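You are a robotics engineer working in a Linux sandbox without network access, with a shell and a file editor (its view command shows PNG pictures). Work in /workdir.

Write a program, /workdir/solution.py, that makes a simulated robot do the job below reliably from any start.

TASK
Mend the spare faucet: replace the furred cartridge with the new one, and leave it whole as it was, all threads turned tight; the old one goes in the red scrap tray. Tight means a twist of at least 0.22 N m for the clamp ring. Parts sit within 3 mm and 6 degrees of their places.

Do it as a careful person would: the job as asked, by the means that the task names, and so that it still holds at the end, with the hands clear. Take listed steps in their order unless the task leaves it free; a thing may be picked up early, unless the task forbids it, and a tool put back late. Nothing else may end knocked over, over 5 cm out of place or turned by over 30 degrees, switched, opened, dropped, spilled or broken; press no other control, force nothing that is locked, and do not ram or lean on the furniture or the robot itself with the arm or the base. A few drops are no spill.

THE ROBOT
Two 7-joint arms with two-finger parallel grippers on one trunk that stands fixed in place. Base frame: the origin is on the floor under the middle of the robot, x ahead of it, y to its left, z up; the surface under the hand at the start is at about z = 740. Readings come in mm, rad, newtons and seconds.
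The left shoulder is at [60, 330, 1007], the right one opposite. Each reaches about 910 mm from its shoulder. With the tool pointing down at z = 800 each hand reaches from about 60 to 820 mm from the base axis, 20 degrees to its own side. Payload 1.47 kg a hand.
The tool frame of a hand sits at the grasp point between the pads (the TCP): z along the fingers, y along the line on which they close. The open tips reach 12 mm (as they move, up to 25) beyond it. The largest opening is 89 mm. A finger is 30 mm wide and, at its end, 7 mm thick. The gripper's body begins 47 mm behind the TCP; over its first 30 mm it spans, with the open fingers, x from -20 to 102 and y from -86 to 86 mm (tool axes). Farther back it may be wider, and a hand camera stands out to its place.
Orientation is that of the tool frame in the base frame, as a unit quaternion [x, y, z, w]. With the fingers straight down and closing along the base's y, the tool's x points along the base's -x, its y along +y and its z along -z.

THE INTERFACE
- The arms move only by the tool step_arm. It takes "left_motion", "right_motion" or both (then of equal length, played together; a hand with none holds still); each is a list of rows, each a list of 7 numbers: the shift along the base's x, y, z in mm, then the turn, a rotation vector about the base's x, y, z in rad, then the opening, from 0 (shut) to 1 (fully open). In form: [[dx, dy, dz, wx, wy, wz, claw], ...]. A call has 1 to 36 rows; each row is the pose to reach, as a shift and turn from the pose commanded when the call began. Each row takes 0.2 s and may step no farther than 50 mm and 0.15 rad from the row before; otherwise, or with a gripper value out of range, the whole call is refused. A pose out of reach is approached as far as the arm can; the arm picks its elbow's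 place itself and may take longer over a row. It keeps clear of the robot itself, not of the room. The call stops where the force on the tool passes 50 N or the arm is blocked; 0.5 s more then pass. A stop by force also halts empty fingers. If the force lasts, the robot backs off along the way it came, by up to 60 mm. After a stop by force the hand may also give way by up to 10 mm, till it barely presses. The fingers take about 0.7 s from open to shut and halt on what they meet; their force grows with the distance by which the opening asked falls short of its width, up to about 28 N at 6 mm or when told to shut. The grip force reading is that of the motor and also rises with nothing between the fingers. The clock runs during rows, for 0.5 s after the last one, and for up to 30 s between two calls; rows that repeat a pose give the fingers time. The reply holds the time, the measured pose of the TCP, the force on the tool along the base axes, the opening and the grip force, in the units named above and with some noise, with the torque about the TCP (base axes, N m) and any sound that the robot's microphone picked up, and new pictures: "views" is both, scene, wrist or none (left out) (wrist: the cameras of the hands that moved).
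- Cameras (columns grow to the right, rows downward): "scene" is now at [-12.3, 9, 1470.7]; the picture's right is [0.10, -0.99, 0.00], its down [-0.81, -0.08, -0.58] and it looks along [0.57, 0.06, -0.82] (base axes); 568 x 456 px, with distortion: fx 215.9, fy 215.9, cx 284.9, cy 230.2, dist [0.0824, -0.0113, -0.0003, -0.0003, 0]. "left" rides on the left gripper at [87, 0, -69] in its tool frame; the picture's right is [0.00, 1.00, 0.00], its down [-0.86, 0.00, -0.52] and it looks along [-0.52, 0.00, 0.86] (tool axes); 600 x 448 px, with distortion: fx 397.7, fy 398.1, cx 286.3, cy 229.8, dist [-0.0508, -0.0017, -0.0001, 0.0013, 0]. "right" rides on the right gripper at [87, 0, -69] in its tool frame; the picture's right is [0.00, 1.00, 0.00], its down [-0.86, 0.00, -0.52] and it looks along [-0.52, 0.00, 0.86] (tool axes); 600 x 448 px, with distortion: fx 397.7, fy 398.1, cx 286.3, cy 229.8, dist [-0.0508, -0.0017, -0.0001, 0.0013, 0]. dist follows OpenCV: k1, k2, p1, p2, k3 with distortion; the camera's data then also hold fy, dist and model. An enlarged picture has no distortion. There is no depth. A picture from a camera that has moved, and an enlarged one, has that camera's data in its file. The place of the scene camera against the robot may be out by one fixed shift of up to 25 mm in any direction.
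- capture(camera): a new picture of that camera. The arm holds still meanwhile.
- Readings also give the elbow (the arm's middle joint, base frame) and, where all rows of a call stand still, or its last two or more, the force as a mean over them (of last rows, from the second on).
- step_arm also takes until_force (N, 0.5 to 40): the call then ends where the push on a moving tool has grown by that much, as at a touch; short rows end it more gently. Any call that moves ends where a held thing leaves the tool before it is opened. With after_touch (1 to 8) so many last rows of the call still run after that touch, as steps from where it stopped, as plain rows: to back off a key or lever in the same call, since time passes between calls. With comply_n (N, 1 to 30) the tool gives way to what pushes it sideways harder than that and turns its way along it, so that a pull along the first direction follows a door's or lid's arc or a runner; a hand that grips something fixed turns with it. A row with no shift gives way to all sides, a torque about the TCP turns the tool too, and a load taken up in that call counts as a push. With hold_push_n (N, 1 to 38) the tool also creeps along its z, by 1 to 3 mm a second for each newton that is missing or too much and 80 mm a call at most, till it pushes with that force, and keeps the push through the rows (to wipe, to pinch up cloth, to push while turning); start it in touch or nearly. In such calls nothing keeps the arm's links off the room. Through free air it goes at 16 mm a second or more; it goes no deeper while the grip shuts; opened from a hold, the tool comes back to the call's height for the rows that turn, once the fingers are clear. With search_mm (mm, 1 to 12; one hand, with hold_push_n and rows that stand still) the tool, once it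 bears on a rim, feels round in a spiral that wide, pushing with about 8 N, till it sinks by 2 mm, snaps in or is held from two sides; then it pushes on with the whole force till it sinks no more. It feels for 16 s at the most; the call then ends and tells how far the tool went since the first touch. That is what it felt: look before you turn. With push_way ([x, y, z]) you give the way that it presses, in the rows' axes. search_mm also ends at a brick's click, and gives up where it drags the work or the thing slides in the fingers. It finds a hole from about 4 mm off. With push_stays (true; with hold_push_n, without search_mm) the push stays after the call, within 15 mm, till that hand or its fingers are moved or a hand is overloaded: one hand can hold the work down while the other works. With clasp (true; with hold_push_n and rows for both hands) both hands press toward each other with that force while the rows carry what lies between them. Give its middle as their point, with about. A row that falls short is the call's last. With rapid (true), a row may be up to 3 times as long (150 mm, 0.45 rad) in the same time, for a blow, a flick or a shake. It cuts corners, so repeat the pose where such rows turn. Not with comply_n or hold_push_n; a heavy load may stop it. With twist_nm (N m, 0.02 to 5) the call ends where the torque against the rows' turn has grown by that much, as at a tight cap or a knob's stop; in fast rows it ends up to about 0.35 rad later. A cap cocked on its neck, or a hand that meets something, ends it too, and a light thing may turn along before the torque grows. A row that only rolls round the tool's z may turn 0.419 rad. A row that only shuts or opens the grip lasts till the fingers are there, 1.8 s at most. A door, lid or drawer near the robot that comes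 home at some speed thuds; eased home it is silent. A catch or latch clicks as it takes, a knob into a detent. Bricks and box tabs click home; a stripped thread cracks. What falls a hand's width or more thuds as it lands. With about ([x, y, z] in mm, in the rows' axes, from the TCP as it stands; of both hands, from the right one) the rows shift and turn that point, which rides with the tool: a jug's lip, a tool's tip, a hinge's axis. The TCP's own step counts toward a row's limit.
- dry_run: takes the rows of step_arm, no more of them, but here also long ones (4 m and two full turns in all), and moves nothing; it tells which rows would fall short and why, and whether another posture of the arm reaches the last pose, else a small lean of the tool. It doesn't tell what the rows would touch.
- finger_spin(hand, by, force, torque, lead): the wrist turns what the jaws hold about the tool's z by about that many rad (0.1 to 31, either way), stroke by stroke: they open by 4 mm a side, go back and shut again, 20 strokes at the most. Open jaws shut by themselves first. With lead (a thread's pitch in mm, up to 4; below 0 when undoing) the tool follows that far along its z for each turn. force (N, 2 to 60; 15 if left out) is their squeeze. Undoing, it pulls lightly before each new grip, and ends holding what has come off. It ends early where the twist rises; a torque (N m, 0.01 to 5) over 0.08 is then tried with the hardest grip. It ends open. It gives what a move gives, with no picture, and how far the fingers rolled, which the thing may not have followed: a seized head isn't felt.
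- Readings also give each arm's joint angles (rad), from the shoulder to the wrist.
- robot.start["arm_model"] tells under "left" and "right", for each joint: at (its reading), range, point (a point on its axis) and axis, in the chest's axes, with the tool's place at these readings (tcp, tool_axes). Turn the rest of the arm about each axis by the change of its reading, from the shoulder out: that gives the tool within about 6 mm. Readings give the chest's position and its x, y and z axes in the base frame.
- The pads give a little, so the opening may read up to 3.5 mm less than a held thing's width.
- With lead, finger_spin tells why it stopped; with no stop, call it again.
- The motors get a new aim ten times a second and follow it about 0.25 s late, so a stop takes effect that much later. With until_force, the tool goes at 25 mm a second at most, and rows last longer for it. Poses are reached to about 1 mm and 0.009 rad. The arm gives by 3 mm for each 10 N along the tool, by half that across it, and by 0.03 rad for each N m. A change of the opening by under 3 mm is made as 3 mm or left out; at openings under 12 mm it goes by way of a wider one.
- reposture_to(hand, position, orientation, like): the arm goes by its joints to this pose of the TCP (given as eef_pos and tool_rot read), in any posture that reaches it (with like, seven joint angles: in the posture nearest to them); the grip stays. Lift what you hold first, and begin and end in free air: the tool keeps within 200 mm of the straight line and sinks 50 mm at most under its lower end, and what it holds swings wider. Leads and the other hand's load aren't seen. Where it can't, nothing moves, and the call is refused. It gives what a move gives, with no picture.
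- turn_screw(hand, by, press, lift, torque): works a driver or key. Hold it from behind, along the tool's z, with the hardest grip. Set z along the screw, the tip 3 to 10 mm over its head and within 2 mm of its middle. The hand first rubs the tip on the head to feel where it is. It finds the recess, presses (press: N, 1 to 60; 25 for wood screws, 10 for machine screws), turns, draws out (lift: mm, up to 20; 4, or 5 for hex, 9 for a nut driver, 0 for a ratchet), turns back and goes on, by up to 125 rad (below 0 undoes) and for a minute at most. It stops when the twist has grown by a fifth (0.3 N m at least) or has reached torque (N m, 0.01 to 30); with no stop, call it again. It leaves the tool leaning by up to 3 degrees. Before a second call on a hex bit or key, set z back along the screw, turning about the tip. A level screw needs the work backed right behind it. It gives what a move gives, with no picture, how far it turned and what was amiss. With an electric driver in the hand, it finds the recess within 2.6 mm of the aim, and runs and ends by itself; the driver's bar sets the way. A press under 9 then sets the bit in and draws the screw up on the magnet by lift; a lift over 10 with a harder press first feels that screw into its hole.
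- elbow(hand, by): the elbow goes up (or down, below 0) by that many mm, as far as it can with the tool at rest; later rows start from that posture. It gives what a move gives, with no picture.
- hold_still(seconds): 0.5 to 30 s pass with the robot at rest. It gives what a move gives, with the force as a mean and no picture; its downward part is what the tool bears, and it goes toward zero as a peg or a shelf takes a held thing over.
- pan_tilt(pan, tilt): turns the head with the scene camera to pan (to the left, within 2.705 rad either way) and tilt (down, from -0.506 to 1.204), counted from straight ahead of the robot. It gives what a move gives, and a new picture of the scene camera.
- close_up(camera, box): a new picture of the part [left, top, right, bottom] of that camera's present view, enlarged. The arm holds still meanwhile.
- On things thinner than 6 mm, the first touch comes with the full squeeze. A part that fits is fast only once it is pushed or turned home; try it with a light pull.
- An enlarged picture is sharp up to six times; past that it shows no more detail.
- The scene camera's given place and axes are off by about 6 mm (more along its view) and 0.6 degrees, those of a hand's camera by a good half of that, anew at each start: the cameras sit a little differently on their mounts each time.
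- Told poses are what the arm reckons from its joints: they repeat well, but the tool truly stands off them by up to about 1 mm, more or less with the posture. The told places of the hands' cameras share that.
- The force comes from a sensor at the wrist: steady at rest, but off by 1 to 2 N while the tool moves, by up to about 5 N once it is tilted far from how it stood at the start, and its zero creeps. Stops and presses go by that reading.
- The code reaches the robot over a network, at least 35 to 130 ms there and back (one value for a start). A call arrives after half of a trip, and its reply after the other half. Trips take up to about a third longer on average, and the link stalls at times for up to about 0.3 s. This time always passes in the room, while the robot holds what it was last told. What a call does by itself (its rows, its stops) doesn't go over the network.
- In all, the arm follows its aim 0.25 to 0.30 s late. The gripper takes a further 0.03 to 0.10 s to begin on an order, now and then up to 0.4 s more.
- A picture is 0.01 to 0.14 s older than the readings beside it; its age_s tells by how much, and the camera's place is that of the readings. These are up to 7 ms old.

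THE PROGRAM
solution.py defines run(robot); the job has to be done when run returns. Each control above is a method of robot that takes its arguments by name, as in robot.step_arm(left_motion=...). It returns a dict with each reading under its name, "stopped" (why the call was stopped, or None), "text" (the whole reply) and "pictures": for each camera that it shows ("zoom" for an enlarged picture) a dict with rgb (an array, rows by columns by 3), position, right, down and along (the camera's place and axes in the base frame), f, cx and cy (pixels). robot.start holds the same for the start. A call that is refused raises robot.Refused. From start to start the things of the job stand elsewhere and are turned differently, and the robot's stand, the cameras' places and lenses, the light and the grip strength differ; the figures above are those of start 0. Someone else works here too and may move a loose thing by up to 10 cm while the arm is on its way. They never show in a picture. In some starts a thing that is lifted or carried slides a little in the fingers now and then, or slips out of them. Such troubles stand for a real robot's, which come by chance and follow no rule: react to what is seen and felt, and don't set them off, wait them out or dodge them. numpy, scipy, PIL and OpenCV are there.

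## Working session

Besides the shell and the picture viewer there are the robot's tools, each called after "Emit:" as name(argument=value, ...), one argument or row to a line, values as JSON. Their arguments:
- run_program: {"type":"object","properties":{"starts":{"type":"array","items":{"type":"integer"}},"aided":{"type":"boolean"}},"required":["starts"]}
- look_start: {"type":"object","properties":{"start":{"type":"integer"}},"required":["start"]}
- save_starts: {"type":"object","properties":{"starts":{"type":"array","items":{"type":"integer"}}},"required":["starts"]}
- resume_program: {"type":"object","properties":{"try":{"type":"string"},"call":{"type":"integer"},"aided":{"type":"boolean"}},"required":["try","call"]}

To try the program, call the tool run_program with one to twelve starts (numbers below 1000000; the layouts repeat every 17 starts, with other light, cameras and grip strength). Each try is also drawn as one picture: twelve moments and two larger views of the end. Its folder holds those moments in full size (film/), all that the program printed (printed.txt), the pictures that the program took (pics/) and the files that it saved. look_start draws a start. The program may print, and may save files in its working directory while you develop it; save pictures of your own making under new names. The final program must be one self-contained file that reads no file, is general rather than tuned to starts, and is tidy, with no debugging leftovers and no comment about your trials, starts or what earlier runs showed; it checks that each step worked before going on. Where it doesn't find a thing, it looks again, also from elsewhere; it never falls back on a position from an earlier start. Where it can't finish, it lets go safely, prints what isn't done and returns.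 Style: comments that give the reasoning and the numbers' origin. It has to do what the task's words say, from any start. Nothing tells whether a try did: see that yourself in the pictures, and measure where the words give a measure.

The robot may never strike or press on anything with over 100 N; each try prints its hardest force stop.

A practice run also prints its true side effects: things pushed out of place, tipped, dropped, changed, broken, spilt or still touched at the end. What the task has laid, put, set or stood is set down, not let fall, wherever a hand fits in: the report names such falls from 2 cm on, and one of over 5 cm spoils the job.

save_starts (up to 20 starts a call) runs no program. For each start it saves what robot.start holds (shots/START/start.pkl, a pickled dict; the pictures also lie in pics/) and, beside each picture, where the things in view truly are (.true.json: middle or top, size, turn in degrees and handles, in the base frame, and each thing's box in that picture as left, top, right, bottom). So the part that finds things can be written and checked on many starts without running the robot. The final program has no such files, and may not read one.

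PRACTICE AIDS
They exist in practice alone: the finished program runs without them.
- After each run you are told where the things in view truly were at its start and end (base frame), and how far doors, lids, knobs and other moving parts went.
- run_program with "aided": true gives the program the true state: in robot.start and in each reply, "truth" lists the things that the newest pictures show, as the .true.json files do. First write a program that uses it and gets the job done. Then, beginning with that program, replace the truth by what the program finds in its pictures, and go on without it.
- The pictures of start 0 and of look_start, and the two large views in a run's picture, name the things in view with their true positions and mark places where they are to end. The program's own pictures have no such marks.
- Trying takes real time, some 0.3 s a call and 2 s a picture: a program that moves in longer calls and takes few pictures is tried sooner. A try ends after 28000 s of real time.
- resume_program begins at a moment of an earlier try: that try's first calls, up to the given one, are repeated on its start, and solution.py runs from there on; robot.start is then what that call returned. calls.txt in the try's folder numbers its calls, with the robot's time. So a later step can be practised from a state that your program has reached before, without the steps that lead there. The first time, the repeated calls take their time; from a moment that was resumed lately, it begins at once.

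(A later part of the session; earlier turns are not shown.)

```bash
cd /workdir; ls; wc -l src/*.py; cat dev/build.sh; cat src/a_head.py src/b_shape.py
```

```text
dev
pics
runs
shots
solution.py
src
start0
  120 src/a_head.py
  155 src/b_shape.py
  224 src/d_view.py
  280 src/e_hand.py
   80 src/f_bench.py
  326 src/g_work.py
  258 src/h_job.py
 1443 total
cd /workdir; if [ "$1" = final ]; then cat src/*.py > solution.py; else cat src/*.py dev/harness.py $@ > solution.py; fi; python3 -c "import ast;ast.parse(open('solution.py').read())"; wc -l solution.py; python3 -m pyflakes solution.py 2>/dev/null | head
"""Replaces the cartridge of the spare faucet.

The right hand takes off lever, dome cover, clamp ring and furred cartridge and stands them on the
table, the left hand carries the furred cartridge to the red tray, and the right hand builds the
faucet up again round the new one.

Everything is found by laying line models of the things over the edges in the hand cameras'
pictures: before each grasp, again in the fingers, and once more in its seat. A part that was
moved or has slipped is searched for; if it no longer stands upright, it is passed from the right
hand to the left in such a way that the left can stand it up.

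Lengths are in mm, angles in rad, forces in N.
"""
from contextlib import suppress
from dataclasses import dataclass, field
from functools import cached_property, lru_cache, partial

import cv2
import numpy as np
from scipy.optimize import least_squares
from scipy.spatial import cKDTree
from scipy.spatial.transform import Rotation

X, Y, Z = AXES = np.eye(3)
DEG = np.pi / 180


class Setback(Exception):
    """A step failed in a way that another attempt can mend."""


# ---------------------------------------------------------------------------------------- geometry

def turn(vector):
    """Rotation matrix of a rotation vector."""
    return Rotation.from_rotvec(vector).as_matrix()


def swing(a, b):
    """Rotation vector of the least turn that takes the unit vector a to b."""
    axis = np.cross(a, b)
    return axis * np.arctan2(np.linalg.norm(axis), np.dot(a, b)) / (np.linalg.norm(axis) + 1e-12)


def wrap(angle):
    return (angle + np.pi) % (2 * np.pi) - np.pi


def level(angle):
    """Level unit vectors at these angles from x."""
    return np.stack([np.cos(angle), np.sin(angle), 0 * angle], axis=-1)


def bearing(vector):
    return np.arctan2(vector[1], vector[0])


def apart(a, b):
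    """Distance seen from above."""
    return np.linalg.norm(np.asarray(a)[..., :2] - np.asarray(b)[..., :2], axis=-1)


def spread(low, high, step):
    """Evenly spaced values from low to high, at most a step apart."""
    return np.linspace(low, high, int(np.ceil((high - low) / step)) + 1)


def grid(xs, ys, zs):
    return np.stack(np.meshgrid(xs, ys, zs, indexing="ij"), axis=-1).reshape(-1, 3).astype(float)


def disc(radius, step, heights=(0,)):
    """Shifts within a level disc, at each of some heights."""
    shifts = grid(spread(-radius, radius, step), spread(-radius, radius, step), heights)
    return shifts[apart(shifts, (0, 0)) <= radius + step / 2]


class Pose:
    """A frame: its origin p and its axes, the columns of R."""

    def __init__(self, p=(0, 0, 0), R=AXES):
        self.p, self.R = np.array(p, float), np.array(R, float)

    def __call__(self, points):
        return np.asarray(points) @ self.R.T + self.p

    def __matmul__(self, other):
        return Pose(self(other.p), self.R @ other.R)

    @property
    def inverse(self):
        return Pose(-self.p @ self.R, self.R.T)

    @property
    def yaw(self):
        return bearing(self.R[:, 0])

    @property
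    def tilt(self):
        return np.arccos(np.clip(self.R[2, 2], -1, 1))

    def at_height(self, z):
        return Pose((*self.p[:2], z), self.R)

    def moved(self, shift=(0, 0, 0), spin=(0, 0, 0), about=(0, 0, 0)):
        """Shifted along the outer frame's axes and turned about them, round a point of its own."""
        R = turn(spin) @ self.R
        return Pose(self(about) - R @ about + shift, R)


def facing(heading):
    """Tool axes with the fingers down and the camera looking along the heading."""
    return turn(heading * Z) @ np.diag([-1.0, 1.0, -1.0])


def attitude(R):
    """Splits tool axes into a heading and the rotation vector that then tips the fingers from straight down."""
    tip = swing(-Z, R[:, 2])
    return bearing(-turn(-tip) @ R[:, 0]), tip


# ------------------------------------------------------------------------------------------ shapes

def box_surface(low, high, step=2.0):
    points = grid(*(spread(a, b, step) for a, b in zip(low, high)))
    return points[np.any((points == low) | (points == high), axis=1)]


def rectangle(x0, x1, y, z, corner=0):
    """The sides of a level rectangle, without its rounded corners; the one at x0 comes last."""
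    return [((x0 + corner, -y, z), (x1 - corner, -y, z)), ((x0 + corner, y, z), (x1 - corner, y, z)),
            ((x1, corner - y, z), (x1, y - corner, z)), ((x0, corner - y, z), (x0, y - corner, z))]


@dataclass(eq=False)
class Shape:
    """Solids of revolution about z and boxes, with the lines that show on them."""

    sections: list = field(default_factory=list)   # closed outlines of (radius, height), anticlockwise
    circles: list = field(default_factory=list)    # (radius, height) of creases
    shoulders: list = field(default_factory=list)  # (radius, height, rounding): centre line of a rounded top edge
    boxes: list = field(default_factory=list)      # opposite corners
    lines: list = field(default_factory=list)      # ends of straight edges
    dots: list = field(default_factory=list)       # (centre, radius) of level marks
    sheets: list = field(default_factory=list)     # two straight edges with a flat sheet between them

    def topped(self, other, height):
        """This shape with another one standing on its axis at that height."""
        up = height * Z
        return Shape(self.sections + [np.add(s, (0, height)) for s in other.sections],
                     self.circles + [(r, h + height) for r, h in other.circles],
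                     self.shoulders + [(r, h + height, k) for r, h, k in other.shoulders],
                     self.boxes + [box + up for box in other.boxes],
                     self.lines + [line + up for line in other.lines],
                     self.dots + [(centre + up, r) for centre, r in other.dots])

    @property
    def round(self):
        return not self.lines

    def rims(self):
        """Each straight piece of the sections, as (radius, height) of both its ends."""
        return [ends for s in self.sections for ends in zip(np.array(s, float), np.roll(s, -1, axis=0))]

    @cached_property
    def cloud(self):
        """Points of the surface, 2 mm apart."""
        points = [box_surface(*box) for box in self.boxes]
        points += [np.linspace(np.linspace(*a, 240), np.linspace(*b, 240), 160).reshape(-1, 3) for a, b in self.sheets]
        for a, b in self.rims():
            for r, h in np.linspace(a, b, int(np.linalg.norm(b - a) / 2) + 1, endpoint=False):
                points.append(r * level(spread(0, 2 * np.pi, 2 / max(r, 1))) + h * Z)
        return np.vstack(points)

    @cached_property
    def middle(self):
        return (self.cloud.min(axis=0) + self.cloud.max(axis=0)) / 2

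    @cached_property
    def radius(self):
        return np.linalg.norm(self.cloud - self.middle, axis=1).max()

    @cached_property
    def raster(self):
        """The cross-section at 4 cells per mm, shrunk by 0.5 mm so that no line hides itself."""
        raster = np.zeros((640, 160), np.uint8)
        for section in self.sections:
            cv2.fillPoly(raster, [np.round(4 * np.add(section, (0, 2))).astype(np.int32)], 1)
        return cv2.erode(raster, np.ones((5, 5), np.uint8)) > 0

    def contains(self, points):
        rows = (4 * (points[..., 2] + 2) + 0.5).astype(int).clip(0, 639)
        columns = (4 * np.hypot(points[..., 0], points[..., 1]) + 0.5).astype(int).clip(0, 159)
        inside = self.raster[rows, columns]
        for low, high in self.boxes:
            inside |= np.all((points > np.add(low, 0.5)) & (points < np.add(high, -0.5)), axis=-1)
        return inside

    def outline(self, eye, spacing):
        """Points and directions of the creases and contours that an eye at this place sees."""
        points, ways = [], []
        for centre, r in [(h * Z, r) for r, h in self.circles] + self.dots:
            angles = spread(0, 2 * np.pi, min(spacing / r, 0.8))[1:]
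            points.append(r * level(angles) + centre)
            ways.append(level(angles + np.pi / 2))
        for r, h, rounding in self.shoulders:
            # A rounded edge shows a contour where its normal is square to the line of sight.
            out = level(spread(0, 2 * np.pi, spacing / (r + rounding))[1:])
            across, up = out @ eye - r, eye[2] - h
            rise = np.arctan2(up, across) - np.sign(up) * np.arccos(np.minimum(rounding / np.hypot(across, up), 1))
            rim = out * (r + rounding * np.cos(rise))[:, None] + np.outer(h + rounding * np.sin(rise), Z)
            real = (rise > 0) & (rise < np.pi / 2)
            points.append(rim[real])
            ways.append((np.roll(rim, -1, axis=0) - np.roll(rim, 1, axis=0))[real])
        lines = list(self.lines)
        for (r, h0), (r1, h1) in self.rims():
            if r == r1 and h1 - h0 > 4 and np.hypot(*eye[:2]) > r:  # an outer wall is grazed on both sides
                for out in r * level(bearing(eye) + np.arccos(r / np.hypot(*eye[:2])) * np.array([-1, 1])):
                    lines.append((out + h0 * Z, out + h1 * Z))
        for a, b in lines:
            way = np.subtract(b, a)
            count = max(1, round(np.linalg.norm(way) / spacing))
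            points.append(a + np.outer((np.arange(count) + 0.5) / count, way))
            ways.append(np.tile(way, (count, 1)))
        points, ways = np.vstack(points), np.vstack(ways)
        sight = (eye - points) / np.linalg.norm(eye - points, axis=1, keepdims=True)
        steps = np.r_[1:30:0.8, 30:130:2.0]
        seen = ~self.contains(points[:, None] + steps[:, None] * sight[:, None]).any(axis=1)
        return points[seen], ways[seen] / np.linalg.norm(ways[seen], axis=1, keepdims=True)


# The things' dimensions, measured in calibrated pictures. Each has its origin in the middle of its
# foot; the faucet's spout and the lever's arm point along x.
BODY = Shape([[(0, 12), (30, 12), (30, 17), (27, 20), (27, 88), (20, 88), (20, 100), (19, 100), (19, 66), (0, 66)]],
             circles=[(30, 17), (27, 20), (27, 88), (20, 100), (19, 100)],
             boxes=[((-55, -70, 0), (125, 70, 11.8)), ((20, -10, 48), (112, 10, 76))],  # plate and spout
             lines=rectangle(-55, 125, 70, 12))
CARTRIDGE = Shape([[(0, 0), (16.5, 0), (17.5, 1), (17.5, 35), (12.5, 35), (12.5, 54.5), (11.5, 56), (6, 56), (6, 76),
                    (4.5, 78), (0, 78)]],
                  circles=[(17.5, 1), (17.5, 35), (12.5, 35), (12.5, 54.5), (11.5, 56), (6, 56), (6, 76), (4.5, 78)])
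RING = Shape([[(20, 0), (23.5, 0), (23.5, 16), (13.1, 16), (13.1, 11), (20, 11)]],
             circles=[(23.5, 16), (13.1, 16), (13.1, 11), (23.5, 0), (20, 0)])
DOME = Shape([[(25, 0), (27, 0), (27, 20), (26.2, 24.2), (23.8, 27.8), (20.2, 30.2), (16, 31), (13.5, 31), (13.5, 27.5),
               (24.5, 21)]],
             circles=[(13.5, 31), (13.5, 27.5), (25, 0), (27, 0), (24.5, 21)], shoulders=[(16, 20, 11)])
LEVER = Shape([[(7.7, 0), (18, 0), (19, 1), (19, 26), (17, 28), (0, 28), (0, 20), (6.5, 20), (6.5, 2)]],
              circles=[(17, 28), (19, 25.8), (19, 1), (18, 0), (7.7, 0)],
              boxes=[((15, -8.8, 17.5), (85, 8.8, 24.5))],
              lines=rectangle(18, 84.5, 8.5, 24)[:3] + rectangle(18, 84.5, 8.5, 18)[:3]
              + rectangle(18, 84, 7, 24.5)[:2],  # the arm's edges are rounded, so its flat top shows too
              dots=[((0, 6, 28.2), 3), ((0, -6, 28.2), 3)])
TRAY = Shape(boxes=[((-67, -77, 0), (67, 77, 4)), ((-70, -80, 0), (-67, 80, 30)), ((67, -80, 0), (70, 80, 30)),
                    ((-70, -80, 0), (70, -77, 30)), ((-70, 77, 0), (70, 80, 30))],
             lines=rectangle(-70, 70, 80, 30, corner=14))
# The leaflet is an A3 card that leans back by 27 degrees; the frame of its print shows just over its foot.
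FOOT, FRAME, HEAD = (((x, -210, z), (x, 210, z)) for x, z in ((0, 0), (6, 12), (135, 265)))
LEAFLET = Shape(lines=[FOOT, FRAME, HEAD, *zip(FOOT, HEAD)], sheets=[(FOOT, HEAD)])


def tip_reach(opening):
    """How far the finger tips stand beyond the TCP; measured by touch, as they shut along arcs."""
    return np.interp(opening, (0, 12, 26, 38, 46, 54, 70, 89), (24.3, 25.3, 25, 24.5, 23.4, 22.3, 18.7, 12.2))


@lru_cache(maxsize=None)
def finger_cloud(opening):
    """Both fingers in the tool frame: 30 mm wide, 7 mm thick at the tip and thicker toward the knuckle."""
    x, out, back = box_surface((-15, 0, 0), (15, 8, 50)).T
    finger = np.c_[x, opening / 2 + out * (1 + back / 30), tip_reach(opening) - back]
    return np.vstack([finger, finger * (1, -1, 1)])


# The rest of the hand, from the robot's description: the two linkages, the body, then camera and wrist.
PALM = np.vstack([box_surface((-16, 30, -77), (16, 86, -30), 6), box_surface((-16, -86, -77), (16, -30, -30), 6),
                  box_surface((-20, -60, -77), (102, 60, -47), 6), box_surface((-45, -50, -200), (110, 50, -77), 8)])
```

```bash
cd /workdir; cat src/d_view.py src/e_hand.py
```

```text
# ------------------------------------------------------------------------------------------ vision

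SUNK = 8  # mm by which a line may seem to lie behind a known thing and still show, as where a part rests on it


class View:
    """A picture with its camera and its edges."""

    def __init__(self, picture, correction=Pose()):
        self.rgb = np.ascontiguousarray(picture["rgb"])
        self.size = np.array(self.rgb.shape[1::-1])
        self.told = Pose(picture["position"], np.column_stack([picture[k] for k in ("right", "down", "along")]))
        self.camera = self.told @ correction
        self.f = np.array([picture["f"], picture.get("fy", picture["f"])])
        self.centre = np.array([picture["cx"], picture["cy"]])
        self.dist = np.array(picture.get("dist", np.zeros(5)), float)
        self.depth = np.full(self.size[::-1] // 4 + 1, 1e4, np.float32)  # of known things, per 4 x 4 pixels
        smooth = cv2.GaussianBlur(self.rgb.astype(np.float32), (0, 0), 1.0)
        gx, gy = (cv2.Sobel(smooth, cv2.CV_32F, *order, scale=1 / 8) for order in ((1, 0), (0, 1)))
        # Edge power, and edge direction as a doubled angle, since chrome may be lighter or darker than its ground.
        self.edges = np.dstack([(gx * gx + gy * gy).mean(2), (gx * gx - gy * gy).mean(2), (2 * gx * gy).mean(2)])
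        # Most of a picture is smooth, so its median power is that of the grain.
        self.grain = 4 * max(float(np.median(self.edges[..., 0])), 0.1)
        self.fields = {}

    def project(self, points):
        return self.pixels(self.camera.inverse(points))

    def pixels(self, local):
        """Where points that are given in the camera's frame show."""
        xy = local[..., :2] / np.maximum(local[..., 2:], 1)
        if self.dist.any():
            k1, k2, p1, p2, k3 = self.dist
            x, y = np.moveaxis(xy.clip(-1.6, 1.6), -1, 0)
            r2 = x * x + y * y
            radial = 1 + r2 * (k1 + r2 * (k2 + r2 * k3))
            xy = np.stack([x * radial + 2 * p1 * x * y + p2 * (r2 + 2 * x * x),
                           y * radial + p1 * (r2 + 2 * y * y) + 2 * p2 * x * y], axis=-1)
        return xy * self.f.astype(xy.dtype) + self.centre.astype(xy.dtype)

    def sample(self, image, points):
        """The values of an image of this view at a 2-D array of points."""
        return cv2.remap(image, self.project(points).astype(np.float32), None, cv2.INTER_LINEAR)

    def scale(self, point):
        """Pixels per mm at this place."""
        return self.f[0] / max(self.camera.inverse(point)[2], 1)

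    def cells(self, points):
        """Which points lie in the picture, with their depth cells and their depths."""
        pixels = self.project(points)
        inside = np.all((pixels > 2) & (pixels < self.size - 3), axis=1)
        return inside, tuple((pixels[inside] / 4).astype(int).T[::-1]), self.camera.inverse(points[inside])[:, 2]

    def hide(self, cloud):
        """Notes a known thing, so that no lines are expected behind it."""
        inside, cells, depths = self.cells(cloud)
        if inside.any():
            depth = np.full_like(self.depth, 1e4)
            np.minimum.at(depth, cells, depths)
            gap = 2 * int(0.3 * self.f[0] / depths.min() + 0.7) + 1  # closes the 2 mm between the points
            self.depth = np.minimum(self.depth, cv2.erode(depth, np.ones((gap, gap), np.uint8)))

    def shows(self, points):
        """The indices of those points that lie in the picture and not behind a known thing."""
        inside, cells, depths = self.cells(points)
        return np.flatnonzero(inside)[depths < self.depth[cells] + SUNK]

    def trace(self, shape, pose, spacing):
        """The shape's lines that face the camera: points in its own frame, their pixels, and the normals there."""
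        points, ways = shape.outline(pose.inverse(self.camera.p), spacing)
        pixels = self.project(pose(points))
        along = self.project(pose(points + 0.1 * ways)) - pixels
        return points, pixels, along[:, ::-1] * (1, -1) / (np.linalg.norm(along, axis=1, keepdims=True) + 1e-9)

    def field(self, blur):
        """Edge directions, all clear edges counting the same, spread over so many pixels; then the depth."""
        blur = max(round(2 * blur), 1) / 2
        if blur not in self.fields:
            power = self.edges[..., :1]
            # Less the power round about, sharp lines are left; soft shadows and reflections drop out.
            sharp = np.maximum(1 - 0.7 * cv2.GaussianBlur(power, (0, 0), 3)[..., None] / (power + 1e-6), 0)
            ways = cv2.GaussianBlur(self.edges[..., 1:] * sharp / (power + self.grain), (0, 0), blur)
            self.fields[blur] = np.dstack([ways, self.depth.repeat(4, 0).repeat(4, 1)[:len(ways), :ways.shape[1]]])
        return self.fields[blur]

    def match(self, pixels, normals, reach):
        """For each point of a line, the offset in pixels to the best edge within reach, and that edge's clarity."""
        steps = np.arange(-np.ceil(reach) - 1, np.ceil(reach) + 1.1, 0.5)
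        spots = (pixels[:, None] + steps[:, None] * normals[:, None]).astype(np.float32)
        power, cos2, sin2 = np.moveaxis(cv2.remap(self.edges, spots, None, cv2.INTER_CUBIC), -1, 0)
        nx, ny = normals.T[..., None]
        across = cos2 * (nx * nx - ny * ny) + sin2 * 2 * nx * ny
        before, here, after, power = across[:, :-2], across[:, 1:-1], across[:, 2:], np.abs(power[:, 1:-1])
        clarity = np.where((here > before) & (here >= after) & (here > 0.6 * power), here / (power + self.grain), 0)
        offset = steps[1:-1] + 0.25 * (before - after) / np.minimum(before - 2 * here + after, -1e-9)
        best = np.argmax(clarity * np.maximum(here, 0) ** 0.15 * np.exp(-(steps[1:-1] / reach) ** 2), axis=1)
        rows = np.arange(len(pixels))
        return offset[rows, best].clip(steps[0], steps[-1]), clarity[rows, best]

    def share_of(self, hue, shape, pose):
        """How much of the shape's picture has this hue, or for None any strong colour."""
        points = pose(shape.cloud[::7])
        shown = points[self.shows(points)]
        return coloured(self.sample(self.rgb, shown[None]), hue).mean() if len(shown) else 0.0


def coloured(rgb, hue):
    """Where a picture is strongly coloured, within 6 of this hue (of 180), or in any hue for None."""
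    h, s, v = np.moveaxis(cv2.cvtColor(rgb, cv2.COLOR_RGB2HSV).astype(int), -1, 0)
    strong = (s > 110) & (v > 25)  # table, plate and chrome stay below this under any light
    return strong if hue is None else strong & (np.abs((h - hue + 90) % 180 - 90) <= 6)


def says(pixels, normals, cell):
    """Each point's direction, as a doubled angle, and its say in the judging of a pose.

    Lines that fall together in a cell of so many pixels count once, and all directions have an
    equal say; else any long straight edge would pass for a slim shape.
    """
    nx, ny = normals.T
    ways = np.c_[nx * nx - ny * ny, 2 * nx * ny]
    single = np.unique(pixels // cell, axis=0, return_index=True)[1]
    say = np.zeros(len(ways))
    say[single] = 1 / (np.maximum(ways[single] @ ways[single].T, 0) ** 4).sum(axis=1).clip(2)
    return ways, say


def scan(view, shape, pose, shifts, pitch):
    """How well the shape's lines lie on edges for each of these shifts, which are a pitch apart."""
    points, pixels, normals = view.trace(shape, pose, max(1.5, 0.7 * pitch))
    blur = min(0.55 * pitch * view.scale(pose(shape.middle)), 20)
    ways, say = says(pixels, normals, 2 * blur)
    local = np.float32(view.camera.inverse(pose(points[say > 0]))) + np.float32(shifts @ view.camera.R)[:, None]
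    found = cv2.remap(view.field(blur), view.pixels(local), None, cv2.INTER_NEAREST if blur > 2 else cv2.INTER_LINEAR)
    weights = np.float32(ways * say[:, None])[say > 0]
    agreement = found[..., 0] * weights[:, 0] + found[..., 1] * weights[:, 1]
    return (agreement * (local[..., 2] < found[..., 2] + SUNK)).sum(axis=1) / np.linalg.norm(say)


@dataclass
class Sighting:
    pose: Pose
    quality: float = 0.0  # the share of the expected lines that lie on an edge
    count: int = 0        # points on those lines

    @property
    def weight(self):
        """Evidence beyond what clutter gives by chance, which is about a fifth of the lines."""
        return (self.quality - 0.2) * np.sqrt(self.count)


def fit(view, shape, pose, shifts, spins):
    """Pulls the shape's lines onto the edges, moving it only along and about the given axes."""
    shifts, spins = np.reshape(shifts, (-1, 3)), np.reshape(spins, (-1, 3)) / 30  # a unit moves a rim by about 1 mm
    units = np.eye(len(shifts) + len(spins))

    def changed(step):
        return pose.moved(step[:len(shifts)] @ shifts, step[len(shifts):] @ spins, shape.middle)

    for reach in (2.0, 2.0, 1.4, 1.0, 0.7, 0.5):
        lines = view.trace(shape, pose, 1.5)
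        shown = view.shows(pose(lines[0]))
        if len(shown) < 30:
            return Sighting(pose)
        points, pixels, normals = (values[shown] for values in lines)
        scale = view.scale(pose(shape.middle))
        offsets, clarity = view.match(pixels, normals, max(reach * scale, 1.5))
        slopes = np.transpose([((view.project(changed(0.1 * unit)(points)) - pixels) * normals).sum(1) for unit in units])
        slopes, misses, step = 10 * slopes / scale, offsets / scale, np.zeros(len(units))
        for _ in range(6):  # least squares that gives up on points which don't agree with the rest
            trust = clarity / (1 + ((misses - slopes @ step) / (0.4 * reach)) ** 2) ** 2
            step = np.linalg.solve(slopes.T * trust @ slopes + 0.2 * units, slopes.T * trust @ misses)
        pose = changed(step)
    on_edge = np.exp(-((misses - slopes @ step) / max(0.35, 0.8 / scale)) ** 4)
    say = says(pixels, normals, scale)[1]
    return Sighting(pose, float(np.average(clarity * on_edge, weights=say)), np.count_nonzero(say))


def peaks(view, shape, poses, shifts, pitch, count):
    """The best few of these poses and shifts, no two of them in the same place."""
    scores = np.array([scan(view, shape, pose, shifts, pitch) for pose in poses])
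    found = []
    while len(found) < count and scores.max() > 0:
        which, where = np.unravel_index(scores.argmax(), scores.shape)
        found.append(poses[which].moved(shifts[where]))
        scores[:, np.linalg.norm(shifts - shifts[where], axis=1) < 2.5 * pitch] = 0
    return found


def settle(view, shape, poses, side, depth, spins):
    """Turns the best of some rough poses into a sighting. They may be out by so much across and along the view."""
    sight = poses[0](shape.middle) - view.camera.p
    frame = turn(swing(-Z, sight / np.linalg.norm(sight)))
    for pitch, side, depth in ((2.0, side, depth), (0.8, 2.4, min(depth, 6))):
        across = spread(-side, side, pitch)
        shifts = grid(across, across, spread(-depth, depth, 3 * pitch)) @ frame.T
        if not shape.round:
            poses = [pose.moved(spin=a * pitch / shape.radius * Z, about=shape.middle)
                     for pose in poses for a in (-2, 0, 2)]
        poses = peaks(view, shape, poses, shifts, pitch, 1) or poses[:1]
    return fit(view, shape, poses[0], AXES, spins)


def camera_correction(views, poses, height):
    """How the camera truly sits against its told place, from one thing seen from several sides.

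    The thing stands still at a known height, so the right correction is the one under which all
    sightings agree. Returns the correction and the misfit that is left, in mm.
    """
    seen = [view.camera.inverse @ pose for view, pose in zip(views, poses)]

    def misfit(guess):
        placed = [view.told @ Pose(guess[:3], turn(guess[3:])) @ pose for view, pose in zip(views, seen)]
        spots = np.array([pose.p for pose in placed])
        yaws = np.array([wrap(pose.yaw - placed[0].yaw) for pose in placed])
        # Scaled by what to expect: 0.4 mm and 0.3 degrees of a sighting, 3 mm and 0.3 degrees of the mount.
        return np.r_[(spots - (*spots.mean(axis=0)[:2], height)).ravel() / 0.4, (yaws - yaws.mean()) / (0.3 * DEG),
                     guess[:3] / 3, guess[3:] / (0.3 * DEG)]

    best = least_squares(misfit, np.zeros(6), x_scale=[1] * 3 + [0.005] * 3)
    return Pose(best.x[:3], turn(best.x[3:])), 0.4 * np.sqrt(np.mean(best.fun[:3 * len(views)] ** 2))



# ------------------------------------------------------------------------------------------ things

ON_FOOT, ON_TOP, ON_SIDE = AXES, turn(np.pi * X), turn(np.pi / 2 * Y)
# On its side, the lever's arm slopes down from the 19 mm hub to its 9 mm half width in 85 mm: by 7 degrees.
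LEVER_RESTS = (ON_FOOT, ON_TOP) + tuple(turn(7 * DEG * Y) @ turn(side * np.pi / 2 * X) for side in (-1, 1))
RED, BRASS, BLUE = 2, 16, 112  # hues, of 180


@dataclass(eq=False)
class Thing:
    name: str
    shape: Shape
    hue: int = None          # None for grey things and chrome
    rests: tuple = (ON_FOOT,)  # the ways in which it can lie on a table
    pose: Pose = None        # where it was last seen, if it should still be there
    spot: np.ndarray = None  # where to begin a search for it

    spins = (Z,)  # the axes about which it may have turned

    @property
    def focus(self):
        """The middle, in its own frame, and the radius of what a close look has to show."""
        return self.shape.middle, self.shape.radius + 12

    def resting(self, R, spot):
        """Its pose with these axes, its middle over a spot and its lowest point on it."""
        return Pose(spot - (*(R @ self.shape.middle)[:2], (self.shape.cloud @ R[2]).min()), R)

    def turned(self, pose, pitch):
        """A pose in all the ways that it can face, with its far end going round in steps of about a pitch."""
        if self.shape.round and abs(pose.R[2, 2]) > 0.99:
            return [pose]
        return [pose.moved(spin=angle * Z, about=self.shape.middle)
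                for angle in spread(0, 2 * np.pi, 1.3 * pitch / self.shape.radius)[1:]]

    def tipped(self, pose, most, step):
        """A pose with those that lean from it by up to so many degrees, if the thing can tip."""
        leans = spread(-most, most, step) if len(self.spins) == 3 else [0]
        return [pose.moved(spin=spin * DEG, about=self.shape.middle)
                for spin in grid(leans, leans, [0]) if np.linalg.norm(spin) < 1.15 * most]

    def has_colour(self, view, pose):
        # Over half of a coloured thing's picture has its hue; chrome mirrors a little of the colours round it.
        share = view.share_of(self.hue, self.shape, pose)
        return share < 0.3 if self.hue is None else share > 0.25

    def is_in(self, view, sighting):
        """True sightings weigh from 4.5 up, chance ones up to 2.5."""
        return sighting.weight > 3.5 and self.has_colour(view, sighting.pose)


class Faucet(Thing):
    """The body with those parts that are known to be home."""

    def build(self, parts):
        self.parts, self.shape = list(parts), BODY
        for part in parts:
            self.shape = self.shape.topped(part.shape, part.seat)
            part.pose = None

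    @property
    def focus(self):
        return (self.shape.cloud[:, 2].max() - 20) * Z, 55

    def has_colour(self, view, pose):
        return True

    def bears(self, part):
        """Whether a part is on the faucet's axis, above the plate."""
        return apart(part.pose.p, self.pose.p) < 10 and part.pose.p[2] > self.pose.p[2] + 50


@dataclass(eq=False)
class Part(Thing):
    width: float = 0     # between the fingers, in the grasp by which it is mounted
    tips: float = 2      # height of the finger tips over its foot in that grasp
    handle: tuple = ()   # where else it can be held, with room left for that grasp
    seat: float = 0      # height of its foot over the faucet's, when it is home
    proud: float = 0     # how far over that it comes to rest before it is fastened
    pitch: float = 0     # of its thread, if it has one
    press: float = None  # the opening at which the finger tips press it home, if it snaps on

    spins = AXES

    def grasp(self, heading=0.0):
        """The tool's pose in the part's frame for the grasp by which it is mounted."""
        return Pose((self.tips + tip_reach(self.width)) * Z, facing(heading))

    def aim(self, R):
        """The best heading for taking it, if it matters: the camera has to be out of the way of what follows."""
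        if self.shape.round:
            return bearing(R[:, 2]) if abs(R[2, 2]) < 0.75 else None
        return bearing(R[:, 0] if R[2, 2] > 0.75 else -R[:, 0])

    def levelled(self, R, aim):
        """These axes tipped into the nearest way of resting, and then turned to that aim."""
        ups = [rest[2] for rest in self.rests]
        if self.shape.round:
            ups = [np.hypot(*up[:2]) * level(bearing(R[2])) + up[2] * Z for up in ups]
        R = turn(swing(R @ max(ups, key=lambda up: up @ R[2]), Z)) @ R
        return R if self.aim(R) is None else turn((aim - self.aim(R)) * Z) @ R

    def grasps(self, usual):
        """Tool poses that take it as it lies, each with the width between the fingers and a cost."""
        cloud, aim = self.pose(self.shape.cloud), self.aim(self.pose.R)
        handle = self.pose(self.handle)
        points = [(np.maximum(handle - 8 * Z, (-1e4, -1e4, cloud[:, 2].min() + 2)), 100)]  # the tips pass its middle
        if self.pose.R[2, 2] > 0.75:
            points.append((self.pose(self.tips * Z), 0))
        for point, cost in points:
            for off in spread(-np.pi, np.pi, 15 * DEG)[1:] if aim is None else (0, np.pi):
                upright = Pose(point, facing(off + (usual if aim is None else aim)))
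                x, y, z = upright.inverse(cloud).T
                between = y[(np.abs(x) < 15) & (z < 0)]
                width = np.ptp(between)
                for lean in (0, -20 * DEG, 20 * DEG):  # a leaning finger dips a corner, 15 mm from its middle
                    tips = upright @ Pose((0, between.min() + width / 2, -15 * abs(np.sin(lean))), turn(lean * Y))
                    yield tips @ Pose(-tip_reach(width) * Z), width, cost + 15 * abs(off) + 200 * abs(lean)


# ------------------------------------------------------------------------------------------- hands

POSTURE = [0.0, -0.65, -0.3, 2.2, -0.2, 1.55, -1.8]  # of an arm at home, with the elbow up


class Link:
    """The robot, with its latest readings."""

    def __init__(self, robot):
        self.robot, self.now = robot, robot.start
        self.snapped = False

    def __call__(self, control, **arguments):
        try:
            reply = getattr(self.robot, control)(**arguments)
        except self.robot.Refused as refusal:
            raise Setback(f"the robot refused: {refusal}") from refusal
        if "left_eef_pos" in reply:
            self.now = reply
        self.snapped |= any(line.startswith("heard") and "snap" in line for line in reply["text"].splitlines())
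        return reply


class Hand:
    def __init__(self, link, side):
        self.link, self.side = link, side
        self.sign = 1 if side == "left" else -1
        self.shoulder = np.add(link.now["chest position"], link.now["arm_model"][side]["point"][0])
        self.usual = self.sign * np.pi / 2  # a heading with the wrist well within its range
        self.home = Pose(self.shoulder + (270, self.sign * 150, 75), facing(self.usual))  # out of the head's view
        self.claw, self.spare = 1.0, 0  # the opening asked for, and by how much there is room to open from a grip
        self.part, self.held = None, None  # what it holds, and that part's pose in the tool frame
        self.lens = View(link.now["pictures"][side])
        self.mount = self.pose.inverse @ self.lens.camera
        self.correction = Pose()
        self.doubt = 10.0  # mm by which the camera's told place may be out, until it is calibrated

    def reading(self, name):
        return self.link.now[f"{self.side}_{name}"]

    @property
    def pose(self):
        return Pose(self.reading("eef_pos"), Rotation.from_quat(self.reading("tool_rot")).as_matrix())

    @property
    def opening(self):
        return self.reading("gripper_width")

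    @property
    def wrist(self):
        return self.reading("joint angles")[6]

    @property
    def heading(self):
        """Counted through whole turns: the last joint reads about -2.5 rad at heading 0."""
        rough = self.sign * (self.wrist + 2.5)
        return rough + wrap(attitude(self.pose.R)[0] - rough)

    def wound(self, heading):
        """This heading as the wrist would take it: within half a turn of the middle of its range."""
        return self.sign * 2.5 + wrap(heading - self.sign * 2.5)

    def strain(self, pose):
        """How far the last joint would be from its middle; with the fingers level it reads 1 rad less."""
        heading, tip = attitude(pose.R)
        return abs(self.sign * self.wound(heading) - 2.5 - max(self.sign * -tip[0], 0) / (np.pi / 2))

    def overreach(self, point, fingers=-Z):
        """How far out of reach a point is. The wrist is 247 behind the TCP and 76 aside; the arm is 648 long."""
        arm = point - 247 * fingers - self.shoulder
        return apart(arm, (0, 0)) - 76 - np.sqrt(np.maximum(635 ** 2 - arm[..., 2] ** 2, 0))

    def reaches(self, pose):
        """The last joint's range is 3.05 rad either way; the rest of it is left for the arm's own posture."""
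        return self.overreach(pose.p, pose.R[:, 2]) < 0 and self.strain(pose) < 2.65

    def drawn_in(self, pose):
        """A pose, moved toward the shoulder at its height if it is out of reach."""
        return pose.moved(-max(self.overreach(pose.p, pose.R[:, 2]), 0) * level(bearing(pose.p - self.shoulder)))

    def cloud(self, *openings):
        """Points of the hand in the tool frame, with the fingers at each of these openings."""
        return np.vstack([finger_cloud(round(opening))[::3] for opening in openings] + [PALM])

    def path(self, goal, step):
        """Poses on the straight way to the goal, as far as in reach, with the wrist going round the way it can."""
        start = self.pose
        (heading, tip), (_, first_tip) = attitude(goal.R), attitude(start.R)
        first, last = self.heading, self.wound(heading)
        angle = abs(last - first) + np.linalg.norm(tip - first_tip)
        count = int(max(np.linalg.norm(goal.p - start.p) / step, angle / 0.14)) + 1  # a row may turn by 0.15
        return [self.drawn_in(Pose(start.p + s * (goal.p - start.p),
                                   turn(first_tip + s * (tip - first_tip)) @ facing(first + s * (last - first))))
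                for s in np.arange(1, count + 1) / count]

    def play(self, steps, **options):
        """Runs rows of shift and turn. Tells whether one of the options' stops ended them."""
        rows = [[*map(float, step), self.claw] for step in steps]
        stopped = self.link("step_arm", **{self.side + "_motion": rows}, **options)["stopped"] or ""
        if self.part and ("left the tool" in stopped or self.opening < 2):
            part, self.part = self.part, None
            part.spot = (self.pose @ self.held)(part.shape.middle)
            raise Setback(f"the {part.name} slipped out of the fingers")
        if stopped and not options:
            raise Setback(f"the {self.side} hand was stopped: {stopped}")
        return bool(stopped)

    def move(self, goal, step=40, **options):
        """Goes straight to a pose, in rows of so many mm. Tells whether one of the options' stops ended it."""
        for _ in range(8):
            start, poses = self.pose, self.path(goal, step)
            count = 20 if abs(self.wound(attitude(goal.R)[0]) - self.heading) > 1.5 else 36  # under half a turn a call
            if self.play([np.r_[pose.p - start.p, Rotation.from_matrix(pose.R @ start.R.T).as_rotvec()]
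                          for pose in poses[:count]], **options):
                return True
            # Rows count from the pose last asked for, which lies deeper after pressing: what is left is made up for.
            if len(poses) <= count and np.linalg.norm(self.pose.p - poses[-1].p) < 3:
                return False
        raise Setback(f"the {self.side} arm falls short")

    def feel(self, goal):
        """Goes to a pose until something is touched. A stop takes 0.25 s, which at 10 mm/s adds about 8 N."""
        return self.move(goal, 2, until_force=3.5)

    def back_off(self):
        self.move(self.pose @ Pose(-60 * Z), 5, until_force=20)

    def straighten(self):
        """Over many moves the elbow drifts outward, toward a posture in which the first joint runs out."""
        if abs(self.reading("joint angles")[2] - POSTURE[2]) > 0.35:
            self.link("reposture_to", hand=self.side, position=self.reading("eef_pos"),
                      orientation=self.reading("tool_rot"), like=POSTURE)

    def spin(self, angle, rise=0.0, step=0.4, **options):
        """Rolls about the upright, anticlockwise from above."""
        count = int(abs(angle) / step) + 1
        return self.play([(0, 0, rise * s, 0, 0, angle * s) for s in np.arange(1, count + 1) / count], **options)

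    def open(self, opening):
        self.part, self.claw = None, float(min(opening / 89, 1))
        self.play(np.zeros((2, 6)))

    def grip(self, width):
        self.claw = 0.0
        self.play(np.zeros((3, 6)))
        if not max(width - 6, 2) < self.opening < width + 3:  # the pads give by up to 3.5 mm
            raise Setback(f"the fingers shut to {self.opening:.0f} mm instead of {width:.0f}")

    def look(self, point, radius):
        """An enlarged picture of a ball round this point, with the fingers noted."""
        self.lens.camera = self.pose @ self.mount
        half = max(radius * self.lens.scale(point), 38) * np.array([4 / 3, 1])  # sharp up to six times
        half = np.minimum(half, self.lens.size / 2)
        centre = self.lens.project(point).clip(half, self.lens.size - half)
        box = [int(round(edge)) for edge in (*(centre - half), *(centre + half))]
        view = View(self.link("close_up", camera=self.side, box=box)["pictures"]["zoom"], self.correction)
        view.hide(self.pose(finger_cloud(round(self.opening))))
        return view
```

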